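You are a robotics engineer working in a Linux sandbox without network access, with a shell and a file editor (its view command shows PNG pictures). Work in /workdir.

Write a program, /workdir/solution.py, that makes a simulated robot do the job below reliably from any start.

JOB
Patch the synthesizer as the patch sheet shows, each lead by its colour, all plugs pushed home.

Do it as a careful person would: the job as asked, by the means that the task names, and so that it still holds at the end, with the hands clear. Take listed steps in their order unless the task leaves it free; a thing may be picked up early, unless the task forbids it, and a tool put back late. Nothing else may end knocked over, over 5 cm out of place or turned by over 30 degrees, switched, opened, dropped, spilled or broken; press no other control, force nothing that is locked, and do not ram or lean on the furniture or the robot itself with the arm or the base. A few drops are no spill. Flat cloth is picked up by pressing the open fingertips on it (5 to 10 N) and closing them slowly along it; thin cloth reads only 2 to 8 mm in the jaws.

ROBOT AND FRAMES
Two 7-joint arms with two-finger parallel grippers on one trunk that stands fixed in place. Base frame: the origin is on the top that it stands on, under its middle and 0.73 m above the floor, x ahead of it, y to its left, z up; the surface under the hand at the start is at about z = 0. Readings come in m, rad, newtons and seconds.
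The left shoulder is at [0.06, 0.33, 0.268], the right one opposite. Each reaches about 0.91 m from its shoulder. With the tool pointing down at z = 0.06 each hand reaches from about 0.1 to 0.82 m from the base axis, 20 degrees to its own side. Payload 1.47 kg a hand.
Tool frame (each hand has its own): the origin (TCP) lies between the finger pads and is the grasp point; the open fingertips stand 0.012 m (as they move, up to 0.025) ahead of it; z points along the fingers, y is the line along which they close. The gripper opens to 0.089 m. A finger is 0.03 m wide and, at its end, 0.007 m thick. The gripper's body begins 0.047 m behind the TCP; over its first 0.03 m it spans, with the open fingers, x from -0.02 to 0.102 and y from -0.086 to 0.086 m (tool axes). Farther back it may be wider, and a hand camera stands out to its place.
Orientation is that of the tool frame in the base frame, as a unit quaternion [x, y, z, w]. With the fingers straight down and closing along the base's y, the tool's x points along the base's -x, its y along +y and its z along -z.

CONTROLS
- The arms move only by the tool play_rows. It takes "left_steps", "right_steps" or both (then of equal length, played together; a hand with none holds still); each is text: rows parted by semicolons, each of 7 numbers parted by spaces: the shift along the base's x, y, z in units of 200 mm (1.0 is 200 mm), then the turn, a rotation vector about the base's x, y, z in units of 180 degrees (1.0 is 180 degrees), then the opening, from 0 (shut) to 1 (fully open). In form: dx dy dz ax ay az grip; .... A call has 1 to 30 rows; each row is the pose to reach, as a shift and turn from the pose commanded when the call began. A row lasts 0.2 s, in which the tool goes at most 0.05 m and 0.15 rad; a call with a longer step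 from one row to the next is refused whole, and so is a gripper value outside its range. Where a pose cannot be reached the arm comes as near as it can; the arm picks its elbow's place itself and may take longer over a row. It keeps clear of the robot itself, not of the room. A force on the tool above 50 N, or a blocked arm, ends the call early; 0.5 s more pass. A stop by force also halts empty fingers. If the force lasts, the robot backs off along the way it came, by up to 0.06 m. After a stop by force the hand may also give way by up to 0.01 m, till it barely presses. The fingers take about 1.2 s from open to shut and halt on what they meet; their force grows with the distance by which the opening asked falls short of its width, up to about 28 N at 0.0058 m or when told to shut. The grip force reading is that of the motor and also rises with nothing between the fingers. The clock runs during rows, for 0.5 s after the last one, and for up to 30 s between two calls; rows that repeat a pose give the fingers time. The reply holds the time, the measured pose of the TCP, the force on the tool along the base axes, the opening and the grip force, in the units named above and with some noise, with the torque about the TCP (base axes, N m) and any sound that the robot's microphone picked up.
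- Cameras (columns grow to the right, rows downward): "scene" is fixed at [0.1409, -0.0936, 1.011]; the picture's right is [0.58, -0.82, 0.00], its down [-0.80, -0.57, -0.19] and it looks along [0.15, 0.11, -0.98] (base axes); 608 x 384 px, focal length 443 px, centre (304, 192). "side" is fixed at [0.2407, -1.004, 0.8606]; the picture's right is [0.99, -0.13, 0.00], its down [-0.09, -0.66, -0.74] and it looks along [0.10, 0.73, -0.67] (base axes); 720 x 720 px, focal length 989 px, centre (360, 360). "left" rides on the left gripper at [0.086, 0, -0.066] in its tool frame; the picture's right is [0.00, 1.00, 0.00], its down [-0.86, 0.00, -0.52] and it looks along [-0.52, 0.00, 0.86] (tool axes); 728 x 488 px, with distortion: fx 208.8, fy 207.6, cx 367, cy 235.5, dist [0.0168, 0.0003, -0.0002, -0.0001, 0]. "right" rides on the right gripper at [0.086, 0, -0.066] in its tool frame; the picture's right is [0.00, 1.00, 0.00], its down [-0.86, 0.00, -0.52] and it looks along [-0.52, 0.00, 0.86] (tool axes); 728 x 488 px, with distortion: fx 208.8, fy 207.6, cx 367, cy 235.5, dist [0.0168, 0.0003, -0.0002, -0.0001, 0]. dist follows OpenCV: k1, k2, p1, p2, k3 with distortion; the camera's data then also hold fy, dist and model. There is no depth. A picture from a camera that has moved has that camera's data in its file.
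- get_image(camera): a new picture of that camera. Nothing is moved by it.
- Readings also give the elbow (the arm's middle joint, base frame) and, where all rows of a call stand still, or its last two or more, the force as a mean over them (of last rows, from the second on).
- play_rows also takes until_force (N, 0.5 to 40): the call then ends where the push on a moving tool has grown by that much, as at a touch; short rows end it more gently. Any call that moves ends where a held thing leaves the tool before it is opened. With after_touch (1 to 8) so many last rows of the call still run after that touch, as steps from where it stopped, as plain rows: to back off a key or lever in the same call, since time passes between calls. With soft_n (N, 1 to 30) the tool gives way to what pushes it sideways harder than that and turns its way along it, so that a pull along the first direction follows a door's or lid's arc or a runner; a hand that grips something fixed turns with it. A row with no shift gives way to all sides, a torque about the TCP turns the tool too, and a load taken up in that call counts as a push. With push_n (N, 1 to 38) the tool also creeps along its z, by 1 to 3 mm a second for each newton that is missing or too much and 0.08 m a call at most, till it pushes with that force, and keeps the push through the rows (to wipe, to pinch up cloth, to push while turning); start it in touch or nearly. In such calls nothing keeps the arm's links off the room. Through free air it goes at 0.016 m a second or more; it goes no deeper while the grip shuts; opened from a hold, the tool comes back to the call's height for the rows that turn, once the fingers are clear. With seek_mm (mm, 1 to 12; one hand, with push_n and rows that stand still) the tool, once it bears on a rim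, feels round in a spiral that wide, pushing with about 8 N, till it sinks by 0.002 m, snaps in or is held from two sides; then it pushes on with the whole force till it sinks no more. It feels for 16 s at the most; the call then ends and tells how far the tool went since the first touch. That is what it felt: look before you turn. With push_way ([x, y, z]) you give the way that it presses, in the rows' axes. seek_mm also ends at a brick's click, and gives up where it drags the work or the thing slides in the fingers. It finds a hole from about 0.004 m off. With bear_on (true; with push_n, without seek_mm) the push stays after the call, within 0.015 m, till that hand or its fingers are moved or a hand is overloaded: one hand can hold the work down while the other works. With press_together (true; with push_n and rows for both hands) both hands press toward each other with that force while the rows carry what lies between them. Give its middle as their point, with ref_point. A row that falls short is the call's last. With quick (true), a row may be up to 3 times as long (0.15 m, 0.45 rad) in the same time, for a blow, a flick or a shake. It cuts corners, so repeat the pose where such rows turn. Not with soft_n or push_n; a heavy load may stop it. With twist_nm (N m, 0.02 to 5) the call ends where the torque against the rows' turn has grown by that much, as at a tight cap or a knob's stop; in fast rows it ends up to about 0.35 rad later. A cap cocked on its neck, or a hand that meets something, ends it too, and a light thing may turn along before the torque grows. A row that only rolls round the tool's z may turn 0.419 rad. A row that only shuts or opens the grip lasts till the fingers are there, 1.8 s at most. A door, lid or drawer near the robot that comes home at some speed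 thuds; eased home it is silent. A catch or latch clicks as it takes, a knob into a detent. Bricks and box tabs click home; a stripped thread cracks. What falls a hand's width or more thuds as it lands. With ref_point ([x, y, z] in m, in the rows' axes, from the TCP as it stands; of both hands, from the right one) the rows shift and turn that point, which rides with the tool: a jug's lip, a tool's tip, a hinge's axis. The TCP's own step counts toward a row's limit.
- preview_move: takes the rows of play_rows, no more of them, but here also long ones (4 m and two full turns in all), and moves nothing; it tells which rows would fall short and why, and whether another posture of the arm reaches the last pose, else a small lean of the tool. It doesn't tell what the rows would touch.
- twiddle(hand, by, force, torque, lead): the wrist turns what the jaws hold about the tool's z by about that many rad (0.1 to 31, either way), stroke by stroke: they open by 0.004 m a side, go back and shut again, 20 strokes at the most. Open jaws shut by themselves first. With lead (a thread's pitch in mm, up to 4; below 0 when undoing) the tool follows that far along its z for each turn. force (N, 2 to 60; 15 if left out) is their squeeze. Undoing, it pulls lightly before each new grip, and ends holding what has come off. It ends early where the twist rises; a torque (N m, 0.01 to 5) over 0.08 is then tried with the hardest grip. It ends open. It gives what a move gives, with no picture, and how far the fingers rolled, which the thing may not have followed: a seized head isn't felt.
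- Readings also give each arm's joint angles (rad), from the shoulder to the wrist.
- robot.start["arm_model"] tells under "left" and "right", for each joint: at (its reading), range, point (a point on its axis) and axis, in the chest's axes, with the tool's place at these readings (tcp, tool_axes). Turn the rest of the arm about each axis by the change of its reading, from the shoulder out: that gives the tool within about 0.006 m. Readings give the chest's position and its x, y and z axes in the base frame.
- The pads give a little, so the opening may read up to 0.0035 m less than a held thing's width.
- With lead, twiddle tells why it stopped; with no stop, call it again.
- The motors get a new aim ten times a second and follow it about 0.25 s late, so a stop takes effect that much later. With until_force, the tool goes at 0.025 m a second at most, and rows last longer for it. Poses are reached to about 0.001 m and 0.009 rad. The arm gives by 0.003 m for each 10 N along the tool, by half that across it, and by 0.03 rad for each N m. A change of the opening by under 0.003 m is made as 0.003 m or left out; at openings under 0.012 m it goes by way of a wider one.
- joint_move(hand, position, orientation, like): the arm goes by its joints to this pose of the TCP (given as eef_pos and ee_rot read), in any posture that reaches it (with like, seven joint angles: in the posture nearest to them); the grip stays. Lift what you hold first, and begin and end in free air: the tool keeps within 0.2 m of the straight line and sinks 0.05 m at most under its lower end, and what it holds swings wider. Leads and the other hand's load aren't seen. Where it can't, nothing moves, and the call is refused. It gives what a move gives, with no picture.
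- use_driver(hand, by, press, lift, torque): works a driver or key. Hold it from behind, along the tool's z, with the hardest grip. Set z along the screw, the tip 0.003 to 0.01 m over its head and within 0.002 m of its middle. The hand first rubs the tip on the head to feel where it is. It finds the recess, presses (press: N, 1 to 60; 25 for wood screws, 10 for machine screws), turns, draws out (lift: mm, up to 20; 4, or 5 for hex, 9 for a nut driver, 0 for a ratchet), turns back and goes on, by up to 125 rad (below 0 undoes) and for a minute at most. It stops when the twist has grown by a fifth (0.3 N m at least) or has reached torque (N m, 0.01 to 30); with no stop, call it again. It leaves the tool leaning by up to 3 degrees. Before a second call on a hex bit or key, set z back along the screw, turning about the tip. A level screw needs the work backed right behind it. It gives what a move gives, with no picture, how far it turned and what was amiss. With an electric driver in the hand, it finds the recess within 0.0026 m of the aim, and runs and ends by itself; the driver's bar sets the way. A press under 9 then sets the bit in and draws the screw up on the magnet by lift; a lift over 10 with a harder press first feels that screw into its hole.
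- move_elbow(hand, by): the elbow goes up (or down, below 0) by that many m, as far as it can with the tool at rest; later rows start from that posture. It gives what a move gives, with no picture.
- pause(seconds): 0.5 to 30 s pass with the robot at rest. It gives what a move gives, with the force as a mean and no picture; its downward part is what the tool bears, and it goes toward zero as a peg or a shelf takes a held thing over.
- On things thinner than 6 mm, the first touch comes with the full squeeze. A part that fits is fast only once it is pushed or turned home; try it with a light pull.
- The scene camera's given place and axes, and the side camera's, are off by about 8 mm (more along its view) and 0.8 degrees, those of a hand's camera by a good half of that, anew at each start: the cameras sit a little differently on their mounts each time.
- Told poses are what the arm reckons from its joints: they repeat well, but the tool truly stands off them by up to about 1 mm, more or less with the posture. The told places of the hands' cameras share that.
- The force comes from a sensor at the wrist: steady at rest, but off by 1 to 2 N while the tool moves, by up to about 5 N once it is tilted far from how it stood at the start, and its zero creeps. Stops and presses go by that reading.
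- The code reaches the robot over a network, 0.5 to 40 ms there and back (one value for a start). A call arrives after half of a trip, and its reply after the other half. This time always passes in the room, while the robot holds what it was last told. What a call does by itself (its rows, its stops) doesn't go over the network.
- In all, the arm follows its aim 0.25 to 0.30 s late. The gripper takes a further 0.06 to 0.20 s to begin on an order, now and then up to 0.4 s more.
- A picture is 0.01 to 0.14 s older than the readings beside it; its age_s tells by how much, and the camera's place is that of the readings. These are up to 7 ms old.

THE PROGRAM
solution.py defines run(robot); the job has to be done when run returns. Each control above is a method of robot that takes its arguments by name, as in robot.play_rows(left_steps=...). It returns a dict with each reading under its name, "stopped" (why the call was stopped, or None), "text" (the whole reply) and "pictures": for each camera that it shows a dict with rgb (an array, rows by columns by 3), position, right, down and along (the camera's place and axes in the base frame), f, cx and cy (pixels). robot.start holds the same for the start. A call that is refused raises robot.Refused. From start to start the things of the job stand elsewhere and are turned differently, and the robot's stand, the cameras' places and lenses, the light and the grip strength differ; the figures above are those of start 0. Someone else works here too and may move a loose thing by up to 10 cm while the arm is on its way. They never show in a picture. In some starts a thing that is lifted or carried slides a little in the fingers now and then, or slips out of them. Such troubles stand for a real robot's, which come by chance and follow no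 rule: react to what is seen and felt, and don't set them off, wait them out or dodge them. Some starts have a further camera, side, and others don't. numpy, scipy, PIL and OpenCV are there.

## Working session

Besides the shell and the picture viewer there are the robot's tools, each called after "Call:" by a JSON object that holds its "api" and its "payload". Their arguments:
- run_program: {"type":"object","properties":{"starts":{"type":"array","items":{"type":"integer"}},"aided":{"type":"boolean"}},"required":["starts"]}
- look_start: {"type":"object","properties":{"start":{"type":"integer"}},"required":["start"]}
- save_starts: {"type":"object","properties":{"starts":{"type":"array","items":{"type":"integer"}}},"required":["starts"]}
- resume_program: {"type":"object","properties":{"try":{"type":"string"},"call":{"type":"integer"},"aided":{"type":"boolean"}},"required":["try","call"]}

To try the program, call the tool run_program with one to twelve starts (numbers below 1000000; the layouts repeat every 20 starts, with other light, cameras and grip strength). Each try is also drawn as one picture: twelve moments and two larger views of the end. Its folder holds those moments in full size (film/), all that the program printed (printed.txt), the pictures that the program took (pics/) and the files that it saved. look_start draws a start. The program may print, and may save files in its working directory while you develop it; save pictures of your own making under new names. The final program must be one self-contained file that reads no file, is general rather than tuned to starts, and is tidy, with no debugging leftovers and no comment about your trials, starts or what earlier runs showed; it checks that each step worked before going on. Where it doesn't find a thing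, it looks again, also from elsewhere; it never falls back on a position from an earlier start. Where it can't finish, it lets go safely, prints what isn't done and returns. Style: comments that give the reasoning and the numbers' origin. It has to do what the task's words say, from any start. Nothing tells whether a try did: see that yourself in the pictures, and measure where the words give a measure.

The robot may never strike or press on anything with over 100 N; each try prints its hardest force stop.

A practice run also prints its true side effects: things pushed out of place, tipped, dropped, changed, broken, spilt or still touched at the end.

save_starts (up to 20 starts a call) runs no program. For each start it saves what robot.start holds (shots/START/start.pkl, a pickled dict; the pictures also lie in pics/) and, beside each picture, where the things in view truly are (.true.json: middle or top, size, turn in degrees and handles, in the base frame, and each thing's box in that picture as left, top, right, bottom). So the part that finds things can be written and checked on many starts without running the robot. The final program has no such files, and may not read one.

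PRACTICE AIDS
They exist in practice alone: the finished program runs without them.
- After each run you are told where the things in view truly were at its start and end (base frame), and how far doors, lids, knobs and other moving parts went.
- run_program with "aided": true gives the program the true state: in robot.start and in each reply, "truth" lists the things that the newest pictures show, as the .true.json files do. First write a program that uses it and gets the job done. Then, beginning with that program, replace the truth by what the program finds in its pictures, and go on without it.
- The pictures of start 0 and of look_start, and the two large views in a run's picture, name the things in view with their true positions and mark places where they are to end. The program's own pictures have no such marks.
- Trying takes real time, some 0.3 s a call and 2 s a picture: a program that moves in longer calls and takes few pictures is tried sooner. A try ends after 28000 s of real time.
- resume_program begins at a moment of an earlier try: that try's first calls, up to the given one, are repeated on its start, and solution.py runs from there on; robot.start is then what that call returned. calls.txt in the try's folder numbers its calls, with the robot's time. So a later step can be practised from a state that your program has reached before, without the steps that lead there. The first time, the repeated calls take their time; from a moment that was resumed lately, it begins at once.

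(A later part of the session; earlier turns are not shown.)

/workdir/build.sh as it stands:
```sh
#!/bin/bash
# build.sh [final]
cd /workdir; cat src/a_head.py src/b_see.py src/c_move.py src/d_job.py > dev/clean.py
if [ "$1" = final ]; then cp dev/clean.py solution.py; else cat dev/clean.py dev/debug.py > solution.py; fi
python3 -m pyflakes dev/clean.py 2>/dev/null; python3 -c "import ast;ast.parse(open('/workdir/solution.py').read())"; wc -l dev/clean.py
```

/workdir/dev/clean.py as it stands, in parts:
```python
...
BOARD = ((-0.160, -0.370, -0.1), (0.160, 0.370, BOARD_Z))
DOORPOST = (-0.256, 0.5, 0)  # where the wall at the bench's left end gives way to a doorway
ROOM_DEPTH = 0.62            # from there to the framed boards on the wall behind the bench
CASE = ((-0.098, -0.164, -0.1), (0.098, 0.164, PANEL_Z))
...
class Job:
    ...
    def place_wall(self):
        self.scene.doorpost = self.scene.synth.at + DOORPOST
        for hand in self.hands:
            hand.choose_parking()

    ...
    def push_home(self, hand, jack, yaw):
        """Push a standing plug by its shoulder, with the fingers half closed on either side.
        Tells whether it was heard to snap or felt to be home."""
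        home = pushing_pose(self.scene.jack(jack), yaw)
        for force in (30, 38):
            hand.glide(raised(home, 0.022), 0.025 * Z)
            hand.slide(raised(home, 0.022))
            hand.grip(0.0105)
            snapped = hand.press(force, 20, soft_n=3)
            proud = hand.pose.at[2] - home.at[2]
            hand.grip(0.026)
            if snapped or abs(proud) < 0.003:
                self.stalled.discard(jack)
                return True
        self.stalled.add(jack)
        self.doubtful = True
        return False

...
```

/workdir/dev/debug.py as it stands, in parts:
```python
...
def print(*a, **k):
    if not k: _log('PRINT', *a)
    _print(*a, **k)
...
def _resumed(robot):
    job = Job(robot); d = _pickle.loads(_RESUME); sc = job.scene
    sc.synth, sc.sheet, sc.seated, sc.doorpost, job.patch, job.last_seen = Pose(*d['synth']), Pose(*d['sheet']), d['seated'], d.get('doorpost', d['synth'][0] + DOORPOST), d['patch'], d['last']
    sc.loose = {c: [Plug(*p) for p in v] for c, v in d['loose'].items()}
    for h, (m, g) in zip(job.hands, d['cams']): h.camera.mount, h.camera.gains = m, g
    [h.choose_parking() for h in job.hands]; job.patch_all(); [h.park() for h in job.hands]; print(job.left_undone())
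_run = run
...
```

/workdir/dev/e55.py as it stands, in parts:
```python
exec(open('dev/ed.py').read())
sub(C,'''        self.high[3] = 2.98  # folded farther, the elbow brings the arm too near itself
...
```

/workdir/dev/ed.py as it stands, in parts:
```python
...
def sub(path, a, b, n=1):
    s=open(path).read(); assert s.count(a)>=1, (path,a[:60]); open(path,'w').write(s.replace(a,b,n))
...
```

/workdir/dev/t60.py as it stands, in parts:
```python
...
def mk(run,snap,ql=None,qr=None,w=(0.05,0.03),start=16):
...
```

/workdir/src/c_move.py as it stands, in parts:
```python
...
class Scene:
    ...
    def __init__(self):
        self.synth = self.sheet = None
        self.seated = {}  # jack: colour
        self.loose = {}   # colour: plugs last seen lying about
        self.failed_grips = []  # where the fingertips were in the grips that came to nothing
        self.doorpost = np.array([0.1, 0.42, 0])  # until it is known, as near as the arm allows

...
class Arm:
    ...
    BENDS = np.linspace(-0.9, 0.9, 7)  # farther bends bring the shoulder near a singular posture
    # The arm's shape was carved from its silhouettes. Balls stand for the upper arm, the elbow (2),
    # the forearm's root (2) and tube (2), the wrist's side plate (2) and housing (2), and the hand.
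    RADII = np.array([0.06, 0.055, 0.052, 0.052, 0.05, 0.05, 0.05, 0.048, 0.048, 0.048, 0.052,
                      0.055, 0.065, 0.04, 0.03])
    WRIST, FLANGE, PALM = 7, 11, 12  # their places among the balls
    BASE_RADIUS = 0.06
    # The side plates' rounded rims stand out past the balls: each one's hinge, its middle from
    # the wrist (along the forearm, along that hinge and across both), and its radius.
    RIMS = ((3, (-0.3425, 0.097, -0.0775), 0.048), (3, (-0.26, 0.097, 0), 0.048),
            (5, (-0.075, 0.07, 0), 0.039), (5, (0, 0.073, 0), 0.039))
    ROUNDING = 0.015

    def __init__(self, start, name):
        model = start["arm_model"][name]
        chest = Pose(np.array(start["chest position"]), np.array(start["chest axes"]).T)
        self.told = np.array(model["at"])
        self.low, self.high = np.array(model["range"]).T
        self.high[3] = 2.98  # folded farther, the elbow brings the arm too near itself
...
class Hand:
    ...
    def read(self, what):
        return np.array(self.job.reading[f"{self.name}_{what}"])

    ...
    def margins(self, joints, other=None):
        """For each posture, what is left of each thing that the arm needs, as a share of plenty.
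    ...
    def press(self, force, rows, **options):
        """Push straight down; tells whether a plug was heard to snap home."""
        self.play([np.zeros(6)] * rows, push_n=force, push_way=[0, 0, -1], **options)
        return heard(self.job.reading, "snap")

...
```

```bash
cd /workdir && for f in runs/03[1238]*/log.txt runs/042*/log.txt; do grep -A12 "push_home (" $f | sed -E "s/^\[ *[0-9]+\] *//" | awk '/^push_home/{printf "\n"; p=1} /^leave/{p=0} p&&/^play_/{ match($0,/\[[^]]*\]/); split(substr($0,RSTART+1,RLENGTH-2),a,", "); match($0,/F \[[^]]*\] w [0-9.]+/); printf "%s %s %s%s| ", a[3], substr($0,RSTART,RLENGTH), ($0~/snap/?"SNAP":""), ($0~/passed its/?"STOP":"")}' ; done | grep . | awk -F'|' '{print $3, "|", $4, "|", $7}' | sed -E 's/ +/ /g' | cut -c1-140 | head -90
```

```text
 0.1276 F [-0.2, -2.2, 28.8] w 0.0097 SNAP | 0.1277 F [1.3, -0.8, -0.7] w 0.0252 | 
 0.1277 F [-2.8, -1.9, 30.3] w 0.0097 SNAP | 0.1277 F [0.0, -0.8, -1.3] w 0.0256 | 
 0.1275 F [-1.1, 0.6, 28.3] w 0.0097 SNAP | 0.1279 F [0.3, 1.1, 0.0] w 0.0256 | 
 0.1277 F [-0.6, -1.0, 28.8] w 0.0108 SNAP | 0.1284 F [-1.9, 0.2, 0.8] w 0.026 | 
 0.1278 F [-1.3, -3.3, 30.3] w 0.0096 SNAP | 0.1282 F [0.3, -0.2, 0.0] w 0.0252 | 
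 0.1277 F [-1.7, -2.0, 30.4] w 0.0097 SNAP | 0.1279 F [0.0, 0.2, 0.1] w 0.0256 | 
 0.1276 F [-1.5, 0.7, 29.8] w 0.0092 SNAP | 0.128 F [0.5, -0.2, 0.3] w 0.026 | 
 0.1277 F [-0.9, 2.2, 29.9] w 0.0097 SNAP | 0.1281 F [0.4, -0.2, 0.0] w 0.026 | 
 0.1275 F [-1.3, -1.7, 28.7] w 0.0096 SNAP | 0.128 F [0.2, -0.1, 0.3] w 0.0259 | 
 0.1276 F [-0.1, -1.9, 29.8] w 0.0096 SNAP | 0.1278 F [0.1, 0.1, 0.2] w 0.0255 | 
 0.127 F [-1.1, 1.1, 30.3] w 0.01 SNAP | 0.1274 F [-0.3, 0.3, -0.5] w 0.0259 | 
 0.1275 F [-1.6, -2.9, 29.9] w 0.0096 SNAP | 0.1278 F [-0.2, -0.4, 0.0] w 0.0255 | 
 0.1274 F [-1.8, 1.3, 29.7] w 0.0095 SNAP | 0.1276 F [-0.6, 0.3, -0.4] w 0.0259 | 
 0.1274 F [0.0, -2.3, 29.3] w 0.0095 SNAP | 0.1277 F [1.7, 1.1, -0.4] w 0.0255 | 
 0.1275 F [-2.3, -1.7, 30.5] w 0.0091 SNAP | 0.1278 F [0.3, 0.0, 0.2] w 0.0255 | 
 0.1276 F [-1.9, -2.1, 30.4] w 0.0108 SNAP | 0.1281 F [-0.2, 0.0, 0.0] w 0.026 | 
 0.128 F [-1.7, 2.7, 30.6] w 0.0096 SNAP | 0.1282 F [-0.6, 0.2, 0.4] w 0.026 | 
 0.1276 F [-1.9, 1.8, 29.6] w 0.0092 SNAP | 0.1272 F [-0.7, -0.1, -0.5] w 0.0256 | 
 0.1277 F [-1.2, 0.2, 29.6] w 0.0104 SNAP | 0.1282 F [-0.6, -0.9, -0.4] w 0.026 | 
 0.1273 F [-1.3, -2.8, 30.0] w 0.0112 SNAP | 0.1269 F [0.2, -0.1, -0.1] w 0.0257 | 
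 0.1275 F [-1.2, -2.5, 29.7] w 0.0112 SNAP | 0.128 F [-0.4, -0.2, 0.2] w 0.0257 | 
 0.1279 F [-1.4, -3.0, 30.1] w 0.0096 SNAP | 0.1275 F [0.0, 0.0, -0.1] w 0.0257 | 
 0.1277 F [-1.9, 1.4, 29.7] w 0.0091 SNAP | 0.128 F [-0.7, -0.3, 0.1] w 0.0259 | 
 0.1276 F [-3.2, 2.0, 30.2] w 0.0113 SNAP | 0.1283 F [-0.7, 0.4, 0.7] w 0.0257 | 
 0.1278 F [-1.1, -1.6, 29.6] w 0.0091 SNAP | 0.1276 F [-1.7, -0.7, -1.5] w 0.0252 | 
 0.1279 F [-2.0, -1.3, 29.9] w 0.0097 SNAP | 0.1283 F [0.2, 0.3, -0.3] w 0.026 | 
 0.128 F [0.3, -0.7, 28.4] w 0.0097 SNAP | 0.1281 F [0.2, -0.4, 0.0] w 0.0255 | 
 0.1274 F [-1.1, 1.0, 29.7] w 0.0092 SNAP | 0.1277 F [-0.2, -0.4, 0.0] w 0.026 | 
 0.1279 F [-1.5, -2.3, 30.6] w 0.0092 SNAP | 0.1283 F [0.9, 0.6, -1.2] w 0.0255 | 
 0.1278 F [-1.5, -0.8, 28.5] w 0.0097 SNAP | 0.128 F [0.1, 0.4, -1.4] w 0.0255 | 
 0.128 F [-1.6, -1.2, 30.1] w 0.0097 SNAP | 0.1284 F [-0.5, 0.5, -0.4] w 0.026 | 
 0.1274 F [-1.4, 0.8, 29.5] w 0.0156 SNAP | 0.1281 F [-0.2, -0.8, 0.5] w 0.0258 | 
 0.1278 F [-1.0, 0.5, 29.8] w 0.0112 SNAP | 0.1284 F [1.1, -1.1, 0.6] w 0.0255 | 
 0.1277 F [-1.2, 0.2, 29.8] w 0.0095 SNAP | 0.128 F [0.1, -1.5, 1.3] w 0.0255 | 
 0.1261 F [-0.7, -2.0, 30.2] w 0.01 SNAP | 0.1266 F [-0.7, -0.6, -0.6] w 0.026 | 
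 0.1274 F [-1.0, 1.0, 29.7] w 0.0096 SNAP | 0.1278 F [0.4, 0.1, 0.1] w 0.026 | 
 0.1261 F [-0.3, -2.5, 29.8] w 0.0092 SNAP | 0.1264 F [-0.2, -0.7, -0.4] w 0.0256 | 
 0.1263 F [-1.5, -3.0, 30.3] w 0.0092 SNAP | 0.1267 F [-0.4, -1.4, -0.1] w 0.026 | 
 0.1276 F [-0.7, -0.9, 30.1] w 0.0095 SNAP | 0.1278 F [-0.2, -0.7, -0.3] w 0.0255 | 
 0.1274 F [-1.9, -2.1, 30.2] w 0.0095 SNAP | 0.1276 F [-0.7, -0.7, 0.1] w 0.0255 | 
 0.1278 F [-2.6, -2.0, 30.7] w 0.0096 SNAP | 0.1281 F [0.0, 0.3, -0.1] w 0.0255 | 
 0.1277 F [-0.1, -0.4, 28.5] w 0.0096 SNAP | 0.1279 F [0.0, -0.1, -0.3] w 0.0255 | 
 0.128 F [-1.3, -1.5, 30.2] w 0.0093 SNAP | 0.1282 F [1.0, 0.4, 0.4] w 0.0255 | 
 0.1275 F [-1.7, -2.8, 29.8] w 0.0092 SNAP | 0.1279 F [-1.2, 0.5, 0.4] w 0.0264 | 
 0.1275 F [-1.1, 1.1, 28.9] w 0.0097 SNAP | 0.1278 F [-0.5, -0.1, -0.5] w 0.0256 | 
 0.1272 F [-1.3, 2.2, 29.4] w 0.0094 SNAP | 0.1281 F [-0.8, 0.8, 0.7] w 0.0252 | 
 0.1276 F [-1.4, -1.8, 30.3] w 0.0095 SNAP | 0.1278 F [0.1, 0.2, -0.2] w 0.0255 | 
 0.1275 F [-1.1, -2.5, 30.4] w 0.0096 SNAP | 0.1277 F [0.2, -0.3, 0.1] w 0.0257 | 
 0.1274 F [-2.0, 2.4, 29.9] w 0.0093 SNAP | 0.1278 F [-0.7, 0.6, -0.2] w 0.0257 | 
 0.1277 F [-1.2, -1.8, 29.7] w 0.0091 SNAP | 0.1279 F [0.0, 0.2, -0.5] w 0.0259 | 
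 0.1277 F [-1.1, -3.3, 29.9] w 0.0096 SNAP | 0.1279 F [-0.1, -0.4, -0.4] w 0.0257 | 
 0.1277 F [-3.0, -3.4, 30.9] w 0.0091 SNAP | 0.128 F [-1.1, -0.3, -0.2] w 0.0257 | 
 0.1277 F [-1.2, -0.2, 29.1] w 0.0095 SNAP | 0.1281 F [0.2, 0.5, 0.1] w 0.0252 | 
 0.1278 F [-1.3, 1.7, 30.0] w 0.0095 SNAP | 0.1282 F [-0.3, -0.7, 0.1] w 0.0258 | 
 0.1275 F [-1.2, -1.2, 29.7] w 0.0095 SNAP | 0.1272 F [-0.1, 0.0, -0.2] w 0.0255 | 
 0.1275 F [-1.6, -2.3, 29.3] w 0.0096 SNAP | 0.1277 F [-0.2, 0.1, 0.1] w 0.0256 | 
 0.1271 F [-0.3, 0.9, 28.2] w 0.0092 SNAP | 0.1274 F [0.9, 0.6, -0.2] w 0.0264 | 
 0.1279 F [-0.7, -1.2, 28.3] w 0.0091 SNAP | 0.1279 F [-0.4, -1.0, 0.0] w 0.0252 | 
 0.1278 F [-1.2, -2.5, 29.7] w 0.0095 SNAP | 0.1282 F [0.1, -0.1, 0.5] w 0.0252 | 
 0.1277 F [-1.8, 1.1, 30.3] w 0.0091 SNAP | 0.1281 F [-1.1, 0.7, 0.3] w 0.0252 | 
 0.128 F [-1.1, 1.6, 30.2] w 0.0096 SNAP | 0.1283 F [0.5, 0.4, 0.6] w 0.0257 | 
 0.1276 F [-1.2, -3.8, 30.0] w 0.0096 SNAP | 0.128 F [0.4, -1.0, -2.1] w 0.0261 | 
 0.1276 F [-1.4, -0.7, 28.4] w 0.0097 SNAP | 0.1279 F [0.0, 0.0, 0.0] w 0.0257 | 
 0.1277 F [-1.3, -3.1, 31.6] w 0.0097 SNAP | 0.128 F [0.2, -0.6, 0.1] w 0.0257 | 
 0.1277 F [-0.6, -1.3, 28.7] w 0.0092 SNAP | 0.128 F [0.7, 0.5, 0.1] w 0.0257 | 
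 0.1276 F [-0.7, -0.8, 30.0] w 0.0097 SNAP | 0.1279 F [0.6, -0.1, 0.9] w 0.0251 | 
 0.1273 F [-0.5, -1.0, 28.7] w 0.0097 SNAP | 0.1276 F [0.4, 0.3, -0.4] w 0.0257 | 
 0.1274 F [-0.7, -2.6, 31.5] w 0.0097 SNAP | 0.1277 F [0.0, 0.0, -0.3] w 0.0257 | 
 0.1278 F [0.4, 2.9, 30.1] w 0.0092 SNAP | 0.128 F [1.0, 0.9, -0.5] w 0.0257 | 
 0.1278 F [0.1, 0.8, 29.3] w 0.0097 SNAP | 0.1281 F [1.8, 0.2, -0.6] w 0.0259 | 
 0.1273 F [-0.6, -1.7, 28.8] w 0.0097 SNAP | 0.1275 F [-0.1, 0.5, 0.3] w 0.0257 | 
 0.1316 F [-2.6, -0.5, 30.6] w 0.01 | 0.1323 F [0.0, 0.4, 0.2] w 0.0259 | 0.1311 F [-2.4, -1.3, 38.1] w 0.0111 
 0.1276 F [-1.6, 1.6, 29.8] w 0.0096 SNAP | 0.1279 F [-0.6, 0.3, -0.2] w 0.0261 | 
 0.1274 F [0.1, -1.3, 29.8] w 0.0096 SNAP | 0.1278 F [2.6, 2.2, 1.0] w 0.0251 | 
 0.1279 F [-1.4, -2.0, 30.5] w 0.0097 SNAP | 0.1281 F [0.2, 0.1, -0.3] w 0.0257 | 
 0.1271 F [-1.2, 1.8, 29.9] w 0.0097 SNAP | 0.1272 F [0.4, 0.2, -0.3] w 0.0259 | 
 0.1279 F [-1.2, -2.1, 29.9] w 0.0097 SNAP | 0.1282 F [0.6, 0.6, 0.5] w 0.0257 | 
 0.128 F [-0.4, -1.3, 29.3] w 0.0092 SNAP | 0.1277 F [0.7, -0.4, 0.5] w 0.0257 | 
 0.1271 F [-1.9, -1.2, 29.9] w 0.0097 SNAP | 0.1274 F [-0.2, -0.1, 0.2] w 0.0256 | 
 0.1269 F [-1.0, 1.2, 29.1] w 0.0092 SNAP | 0.1271 F [0.2, -0.7, 0.6] w 0.0256 | 
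 0.127 F [-2.4, 1.9, 30.2] w 0.0097 SNAP | 0.1273 F [0.2, -0.7, 0.4] w 0.0256 | 
 0.1271 F [-1.5, -2.4, 30.2] w 0.0092 SNAP | 0.1276 F [-0.7, 0.2, 0.4] w 0.026 | 
 0.1266 F [-0.9, -1.4, 28.8] w 0.0097 SNAP | 0.1269 F [-0.2, 0.2, 0.1] w 0.0256 | 
 0.1264 F [-1.0, -2.7, 29.3] w 0.0091 SNAP | 0.1266 F [0.5, 0.4, 1.5] w 0.0256 | 
 0.1277 F [-1.3, -1.9, 29.7] w 0.0095 SNAP | 0.128 F [-0.4, -0.3, -0.1] w 0.0255 | 
 0.1274 F [-0.8, -0.4, 28.3] w 0.0095 SNAP | 0.1277 F [-0.4, 0.1, 0.2] w 0.026 | 
 0.1275 F [-1.3, -0.9, 29.8] w 0.0095 SNAP | 0.1276 F [-0.2, 0.0, 0.4] w 0.0255 | 
 0.1273 F [-1.6, 1.6, 30.1] w 0.0095 SNAP | 0.1274 F [-0.6, -0.1, -0.5] w 0.0263 | 
 0.1273 F [-3.0, 1.3, 29.3] w 0.0109 SNAP | 0.1279 F [-1.4, 0.4, 0.2] w 0.026 | 
 0.1272 F [-2.8, 1.0, 29.5] w 0.0092 SNAP | 0.1268 F [-1.4, 0.0, -0.5] w 0.0255 | 
```

```bash
cd /workdir && rm -rf dev/old12 && cp -r src dev/old12 && cat dev/ed.py && cat > dev/e56.py <<'P'
exec(open('dev/ed.py').read())
sub(A,"DOORPOST = (-0.256, 0.5, 0)  # where the wall at the bench's left end gives way to a doorway\nROOM_DEPTH = 0.62            # from there to the framed boards on the wall behind the bench",
"""# Where the wall at the bench's left end gives way to a doorway. It is put 13 mm nearer than it
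# was measured, as the synthesizer may stand a little off its usual place on the bench.
DOORPOST = (-0.26, 0.495, 0)
NEAREST_WALL = 0.42  # the y of a wall that just leaves room for the left shoulder
ROOM_DEPTH = 0.62    # from the doorpost to the framed boards on the wall behind the bench""")
sub(C,"self.doorpost = np.array([0.1, 0.42, 0])  # until it is known, as near as the arm allows",
"self.doorpost = np.array([0.1, NEAREST_WALL, 0])  # until it is known")
sub(D,"self.scene.doorpost = self.scene.synth.at + DOORPOST","self.scene.doorpost = np.maximum(self.scene.synth.at + DOORPOST, (-np.inf, NEAREST_WALL, 0))")
sub(C,"""    # the wrist (along the forearm, along that hinge and across both), and its radius.
    RIMS = ((3, (-0.3425, 0.097, -0.0775), 0.048), (3, (-0.26, 0.097, 0), 0.048),
            (5,""","""    # the wrist (along the forearm, along that hinge and across both), and its radius. The third
    # gives 2 cm more to the middle of the elbow's plate, which passes closest by the doorpost.
    RIMS = ((3, (-0.3425, 0.097, -0.0775), 0.048), (3, (-0.26, 0.097, 0), 0.048),
            (3, (-0.30, 0.118, -0.04), 0.04), (5,""")
sub(D,"""            snapped = hand.press(force, 20, soft_n=3)
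""","""            # The hand runs the faster the more force is missing, so the push is built up in steps.
            snapped = any(hand.press(share * force, 10, soft_n=3) for share in (0.25, 0.7, 1))
""")
P
python3 dev/e56.py && ./build.sh && awk 'length>110' dev/clean.py; grep -n -B2 -A3 "RIMS = " src/c_move.py; ./rs 042_start471 1
```

```text
A,B,C,D,G='src/a_head.py','src/b_see.py','src/c_move.py','src/d_job.py','dev/debug.py'
def sub(path, a, b, n=1):
    s=open(path).read(); assert s.count(a)>=1, (path,a[:60]); open(path,'w').write(s.replace(a,b,n))
def cut(path, start, end, new=''):
    s=open(path).read(); i=s.index(start); j=s.index(end,i) if end else len(s); open(path,'w').write(s[:i]+new+s[j:])
2191 dev/clean.py
152-    # the wrist (along the forearm, along that hinge and across both), and its radius. The third
153-    # gives 2 cm more to the middle of the elbow's plate, which passes closest by the doorpost.
154:    RIMS = ((3, (-0.3425, 0.097, -0.0775), 0.048), (3, (-0.26, 0.097, 0), 0.048),
155-            (3, (-0.30, 0.118, -0.04), 0.04), (5, (-0.075, 0.07, 0), 0.039), (5, (0, 0.073, 0), 0.039))
156-    ROUNDING = 0.015
157-
042_start471 clock 188.3 [('114', 'play_rows')]
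```

Call:
{"api": "resume_program", "payload": {"try": "042_start471", "call": 114}}

```text
start 471: the program ran to its end; ended at 1420 s after 598 calls; force stops 0; side effects: none; picture: runs/044_start471/film.png
truly, at the start (base frame, m): yellow synthesizer lead middle [0.414, -0.188, 0.013]; yellow synthesizer plug middle [0.274, -0.166, 0.017], turned -90.0 degrees; yellow synthesizer plug middle [0.274, -0.21, 0.017], turned -90.0 degrees; green synthesizer lead middle [0.414, 0.337, 0.013]; green synthesizer plug middle [0.273, 0.359, 0.017], turned -90.0 degrees; green synthesizer plug middle [0.273, 0.315, 0.017], turned -90.0 degrees; red synthesizer lead middle [0.414, -0.283, 0.013]; red synthesizer plug middle [0.274, -0.261, 0.017], turned -90.0 degrees; red synthesizer plug middle [0.274, -0.305, 0.017], turned -90.0 degrees; blue synthesizer lead middle [0.414, 0.242, 0.013]; blue synthesizer plug middle [0.273, 0.264, 0.017], turned -90.0 degrees; blue synthesizer plug middle [0.273, 0.22, 0.017], turned -90.0 degrees; desktop synthesizer middle [0.369, 0.027, 0.045], turned -90.0 degrees; synthesizer kit board middle [0.369, 0.027, 0.005], turned -90.0 degrees; patch sheet middle [0.645, 0.027, 0.133], turned -90.0 degrees
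truly, at the end (base frame, m): yellow synthesizer lead middle [0.349, 0.029, 0.142]; yellow synthesizer plug middle [0.365, 0.102, 0.076], turned -120.0 degrees; yellow synthesizer plug middle [0.31, -0.098, 0.076], turned -118.0 degrees; green synthesizer lead middle [0.368, -0.041, 0.118]; green synthesizer plug middle [0.365, -0.098, 0.076], turned -110.0 degrees; green synthesizer plug middle [0.31, 0.002, 0.076], turned -85.0 degrees; red synthesizer lead middle [0.328, 0.046, 0.128]; red synthesizer plug middle [0.365, 0.002, 0.076], turned -82.0 degrees; red synthesizer plug middle [0.31, 0.152, 0.076], turned 152.0 degrees; blue synthesizer lead middle [0.402, 0.066, 0.136]; blue synthesizer plug middle [0.31, 0.052, 0.076], turned -73.0 degrees; blue synthesizer plug middle [0.365, 0.152, 0.076], turned -21.0 degrees
[]
```

```bash
cd /workdir && ./sm 044; grep -A8 "push_home (" runs/044*/log.txt | sed -E "s/^\[ *[0-9]+\] *//; s/q \[[^]]*\]//; s/'hardest press.*//" | cut -c1-150; grep -h "hardest" runs/044*/log.txt | head -3 | cut -c1-300; cat runs/044*/printed.txt
```

```text
== 044_start471
0@188 red g-r regrip IN0 s x push_home snap 
1@372 green d-l IN3 s ssnap 
2@504 green g-l regrip OUT5 s ssnap 
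3@676 blue d-l IN2 s ssnap 
4@819 blue g-r regrip OUT0 s x push_home snap 
5@1011 yellow d-r IN5 s ssnap 
6@1134 yellow g-l draw_out 
7@1208 yellow g-l regrip OUT1 s s push_home snap inspect "[]" END 
push_home ('IN', 0)
joint r #73 t350 [0.3096, 0.1506, 0.1485]  dq0.04 F [0.1, -0.3, -0.4] w 0.026  
play_ r #74 t351 [0.3096, 0.1507, 0.1484]   F [0.1, -0.2, -0.7] w 0.026  
play_ r #75 t353 [0.3098, 0.1511, 0.1487]   F [-0.2, 0.0, -0.6] w 0.0108  
play_ r #76 t355 [0.3101, 0.152, 0.1372]   F [-1.7, -2.4, 7.8] w 0.0112  
NOTE t358 ['heard: snap']
play_ r #77 t358 [0.3095, 0.1516, 0.1268]   F [-1.3, -2.4, 18.6] w 0.0112  ['heard: snap']
play_ r #78 t360 [0.3094, 0.1512, 0.1272]   F [0.0, -0.1, -0.4] w 0.026  
leave red
--
push_home ('OUT', 0)
joint r #343 t989 [0.3644, 0.1511, 0.1482]  dq0.05 F [-0.1, -0.8, -0.4] w 0.026  
play_ r #344 t990 [0.3644, 0.1511, 0.1482]   F [-0.1, -0.7, -0.4] w 0.026  
play_ r #345 t992 [0.3645, 0.1514, 0.1482]   F [-0.2, -0.7, -0.4] w 0.0108  
play_ r #346 t994 [0.3653, 0.1522, 0.1372]   F [-1.7, -2.3, 6.9] w 0.0112  
NOTE t997 ['heard: snap']
play_ r #347 t997 [0.3651, 0.152, 0.1269]   F [-2.5, -4.3, 20.8] w 0.0092  ['heard: snap']
play_ r #348 t999 [0.3648, 0.1516, 0.127]   F [-0.1, -0.8, -0.4] w 0.0264  
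leave blue
--
push_home ('OUT', 1)
joint l #511 t1364 [0.3649, 0.101, 0.1486]  dq0.02 F [1.5, -0.3, -0.7] w 0.026  
play_ l #512 t1365 [0.3649, 0.1009, 0.1484]   F [1.6, 0.0, -0.6] w 0.026  
play_ l #513 t1366 [0.3649, 0.101, 0.1483]   F [1.5, 0.0, -0.8] w 0.0108  
play_ l #514 t1369 [0.3649, 0.1001, 0.1388]   F [-0.2, -0.1, 7.2] w 0.0112  
NOTE t1372 ['heard: snap']
play_ l #515 t1372 [0.3647, 0.1001, 0.1275]   F [-1.2, 2.6, 20.5] w 0.0092  ['heard: snap']
play_ l #516 t1374 [0.3643, 0.1003, 0.1277]   F [1.6, -0.3, -0.7] w 0.0256  
leave yellow
[]
```

```bash
cd /workdir && sed -i 's/    \[h.choose_parking() for h in job.hands\]; job.patch_all()/    job.place_wall(); job.patch_all()/' dev/debug.py && ./rs 042_start470 5 && cat > dev/t75.py <<'P'
exec(open('dev/t60.py').read().split("if __name__")[0])
import glob
for s in (462,467,470,465,469,460,472):
    job=mk('042_start%d'%s,0,start=s%20); old=job.scene.doorpost; job.place_wall(); h=job.left
    print(s,old,job.scene.doorpost,h.parked.round(2),h.margins(h.parked[None]).round(1))
P
python3 dev/t75.py
```

```text
042_start470 clock 857.9 [('408', 'play_rows')]
462 [0.113 0.419 0.   ] [0.109 0.42  0.   ] [-0.91 -0.59  0.6   1.91  0.7   0.85 -2.76] [[ 0.5  8.3  2.3  6.9 19.4  8.7  1.6  1.2  0.5]]
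467 [0.098 0.494 0.   ] [0.094 0.489 0.   ] [ 0.   -0.45 -0.    1.95  0.    0.7  -2.3 ] [[ 1.3  8.5  5.3  8.4 20.3 11.6  3.2  1.7  2.6]]
470 [0.064 0.477 0.   ] [0.06  0.472 0.   ] [-0.42 -0.48  0.3   1.94  0.3   0.73 -2.51] [[ 1.9  8.5  4.   7.7 20.2 10.3  3.1  1.6  2.1]]
465 [0.064 0.527 0.   ] [0.06  0.522 0.   ] [ 0.   -0.45 -0.    1.95  0.    0.7  -2.3 ] [[ 1.8  8.5  5.3  8.4 20.3 11.6  3.2  1.7  2.6]]
469 [0.06  0.506 0.   ] [0.056 0.501 0.   ] [-0.   -0.45 -0.    1.95  0.    0.7  -2.3 ] [[ 1.   8.5  5.3  8.4 20.3 11.6  3.2  1.7  2.6]]
460 [0.114 0.478 0.   ] [0.11  0.473 0.   ] [-0.   -0.45 -0.    1.95  0.    0.7  -2.3 ] [[ 0.8  8.5  5.3  8.4 20.3 11.6  3.2  1.7  2.6]]
472 [0.114 0.578 0.   ] [0.11  0.573 0.   ] [-0.   -0.45 -0.    1.95  0.    0.7  -2.3 ] [[ 4.1  8.5  5.3  8.4 20.3 11.6  3.2  1.7  2.6]]
```

Call:
{"api": "resume_program", "payload": {"try": "042_start470", "call": 408}}

```text
start 470: the program ran to its end; ended at 1553 s after 351 calls; force stops 0; side effects: none; picture: runs/045_start470/film.png
truly, at the start (base frame, m): yellow synthesizer lead middle [0.364, -0.238, 0.013]; yellow synthesizer plug middle [0.224, -0.216, 0.017], turned -90.0 degrees; yellow synthesizer plug middle [0.224, -0.26, 0.017], turned -90.0 degrees; green synthesizer lead middle [0.364, 0.287, 0.013]; green synthesizer plug middle [0.223, 0.309, 0.017], turned -90.0 degrees; green synthesizer plug middle [0.223, 0.265, 0.017], turned -90.0 degrees; red synthesizer lead middle [0.364, -0.333, 0.013]; red synthesizer plug middle [0.224, -0.311, 0.017], turned -90.0 degrees; red synthesizer plug middle [0.224, -0.355, 0.017], turned -90.0 degrees; blue synthesizer lead middle [0.364, 0.192, 0.013]; blue synthesizer plug middle [0.223, 0.214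, 0.017], turned -90.0 degrees; blue synthesizer plug middle [0.223, 0.17, 0.017], turned -90.0 degrees; desktop synthesizer middle [0.32, -0.023, 0.045], turned -90.0 degrees; synthesizer kit board middle [0.32, -0.023, 0.005], turned -90.0 degrees; patch sheet middle [0.595, -0.023, 0.133], turned -90.0 degrees
truly, at the end (base frame, m): yellow synthesizer lead middle [0.327, -0.055, 0.139]; yellow synthesizer plug middle [0.315, 0.052, 0.076], turned 89.0 degrees; yellow synthesizer plug middle [0.26, -0.148, 0.076], turned -130.0 degrees; green synthesizer lead middle [0.355, -0.09, 0.126]; green synthesizer plug middle [0.315, -0.148, 0.076], turned -143.0 degrees; green synthesizer plug middle [0.26, -0.048, 0.076], turned -26.0 degrees; red synthesizer lead middle [0.343, 0.052, 0.154]; red synthesizer plug middle [0.315, -0.048, 0.076], turned -84.0 degrees; red synthesizer plug middle [0.26, 0.102, 0.076], turned 27.0 degrees; blue synthesizer lead middle [0.284, 0.082, 0.108]; blue synthesizer plug middle [0.315, 0.102, 0.076], turned 106.0 degrees; blue synthesizer plug middle [0.26, 0.002, 0.076], turned -27.0 degrees
[]
```

```bash
cd /workdir && ./sm 045; ./build.sh
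```

```text
== 045_start470
0@857 blue g-l draw_out 
1@931 blue g-l regrip IN2 s ssnap 
2@1105 yellow d-r IN5 s ssnap 
3@1222 yellow g-l draw_out 
4@1305 yellow g-l regrip OUT1 s x push_home snap inspect "[]" END 
2191 dev/clean.py
```

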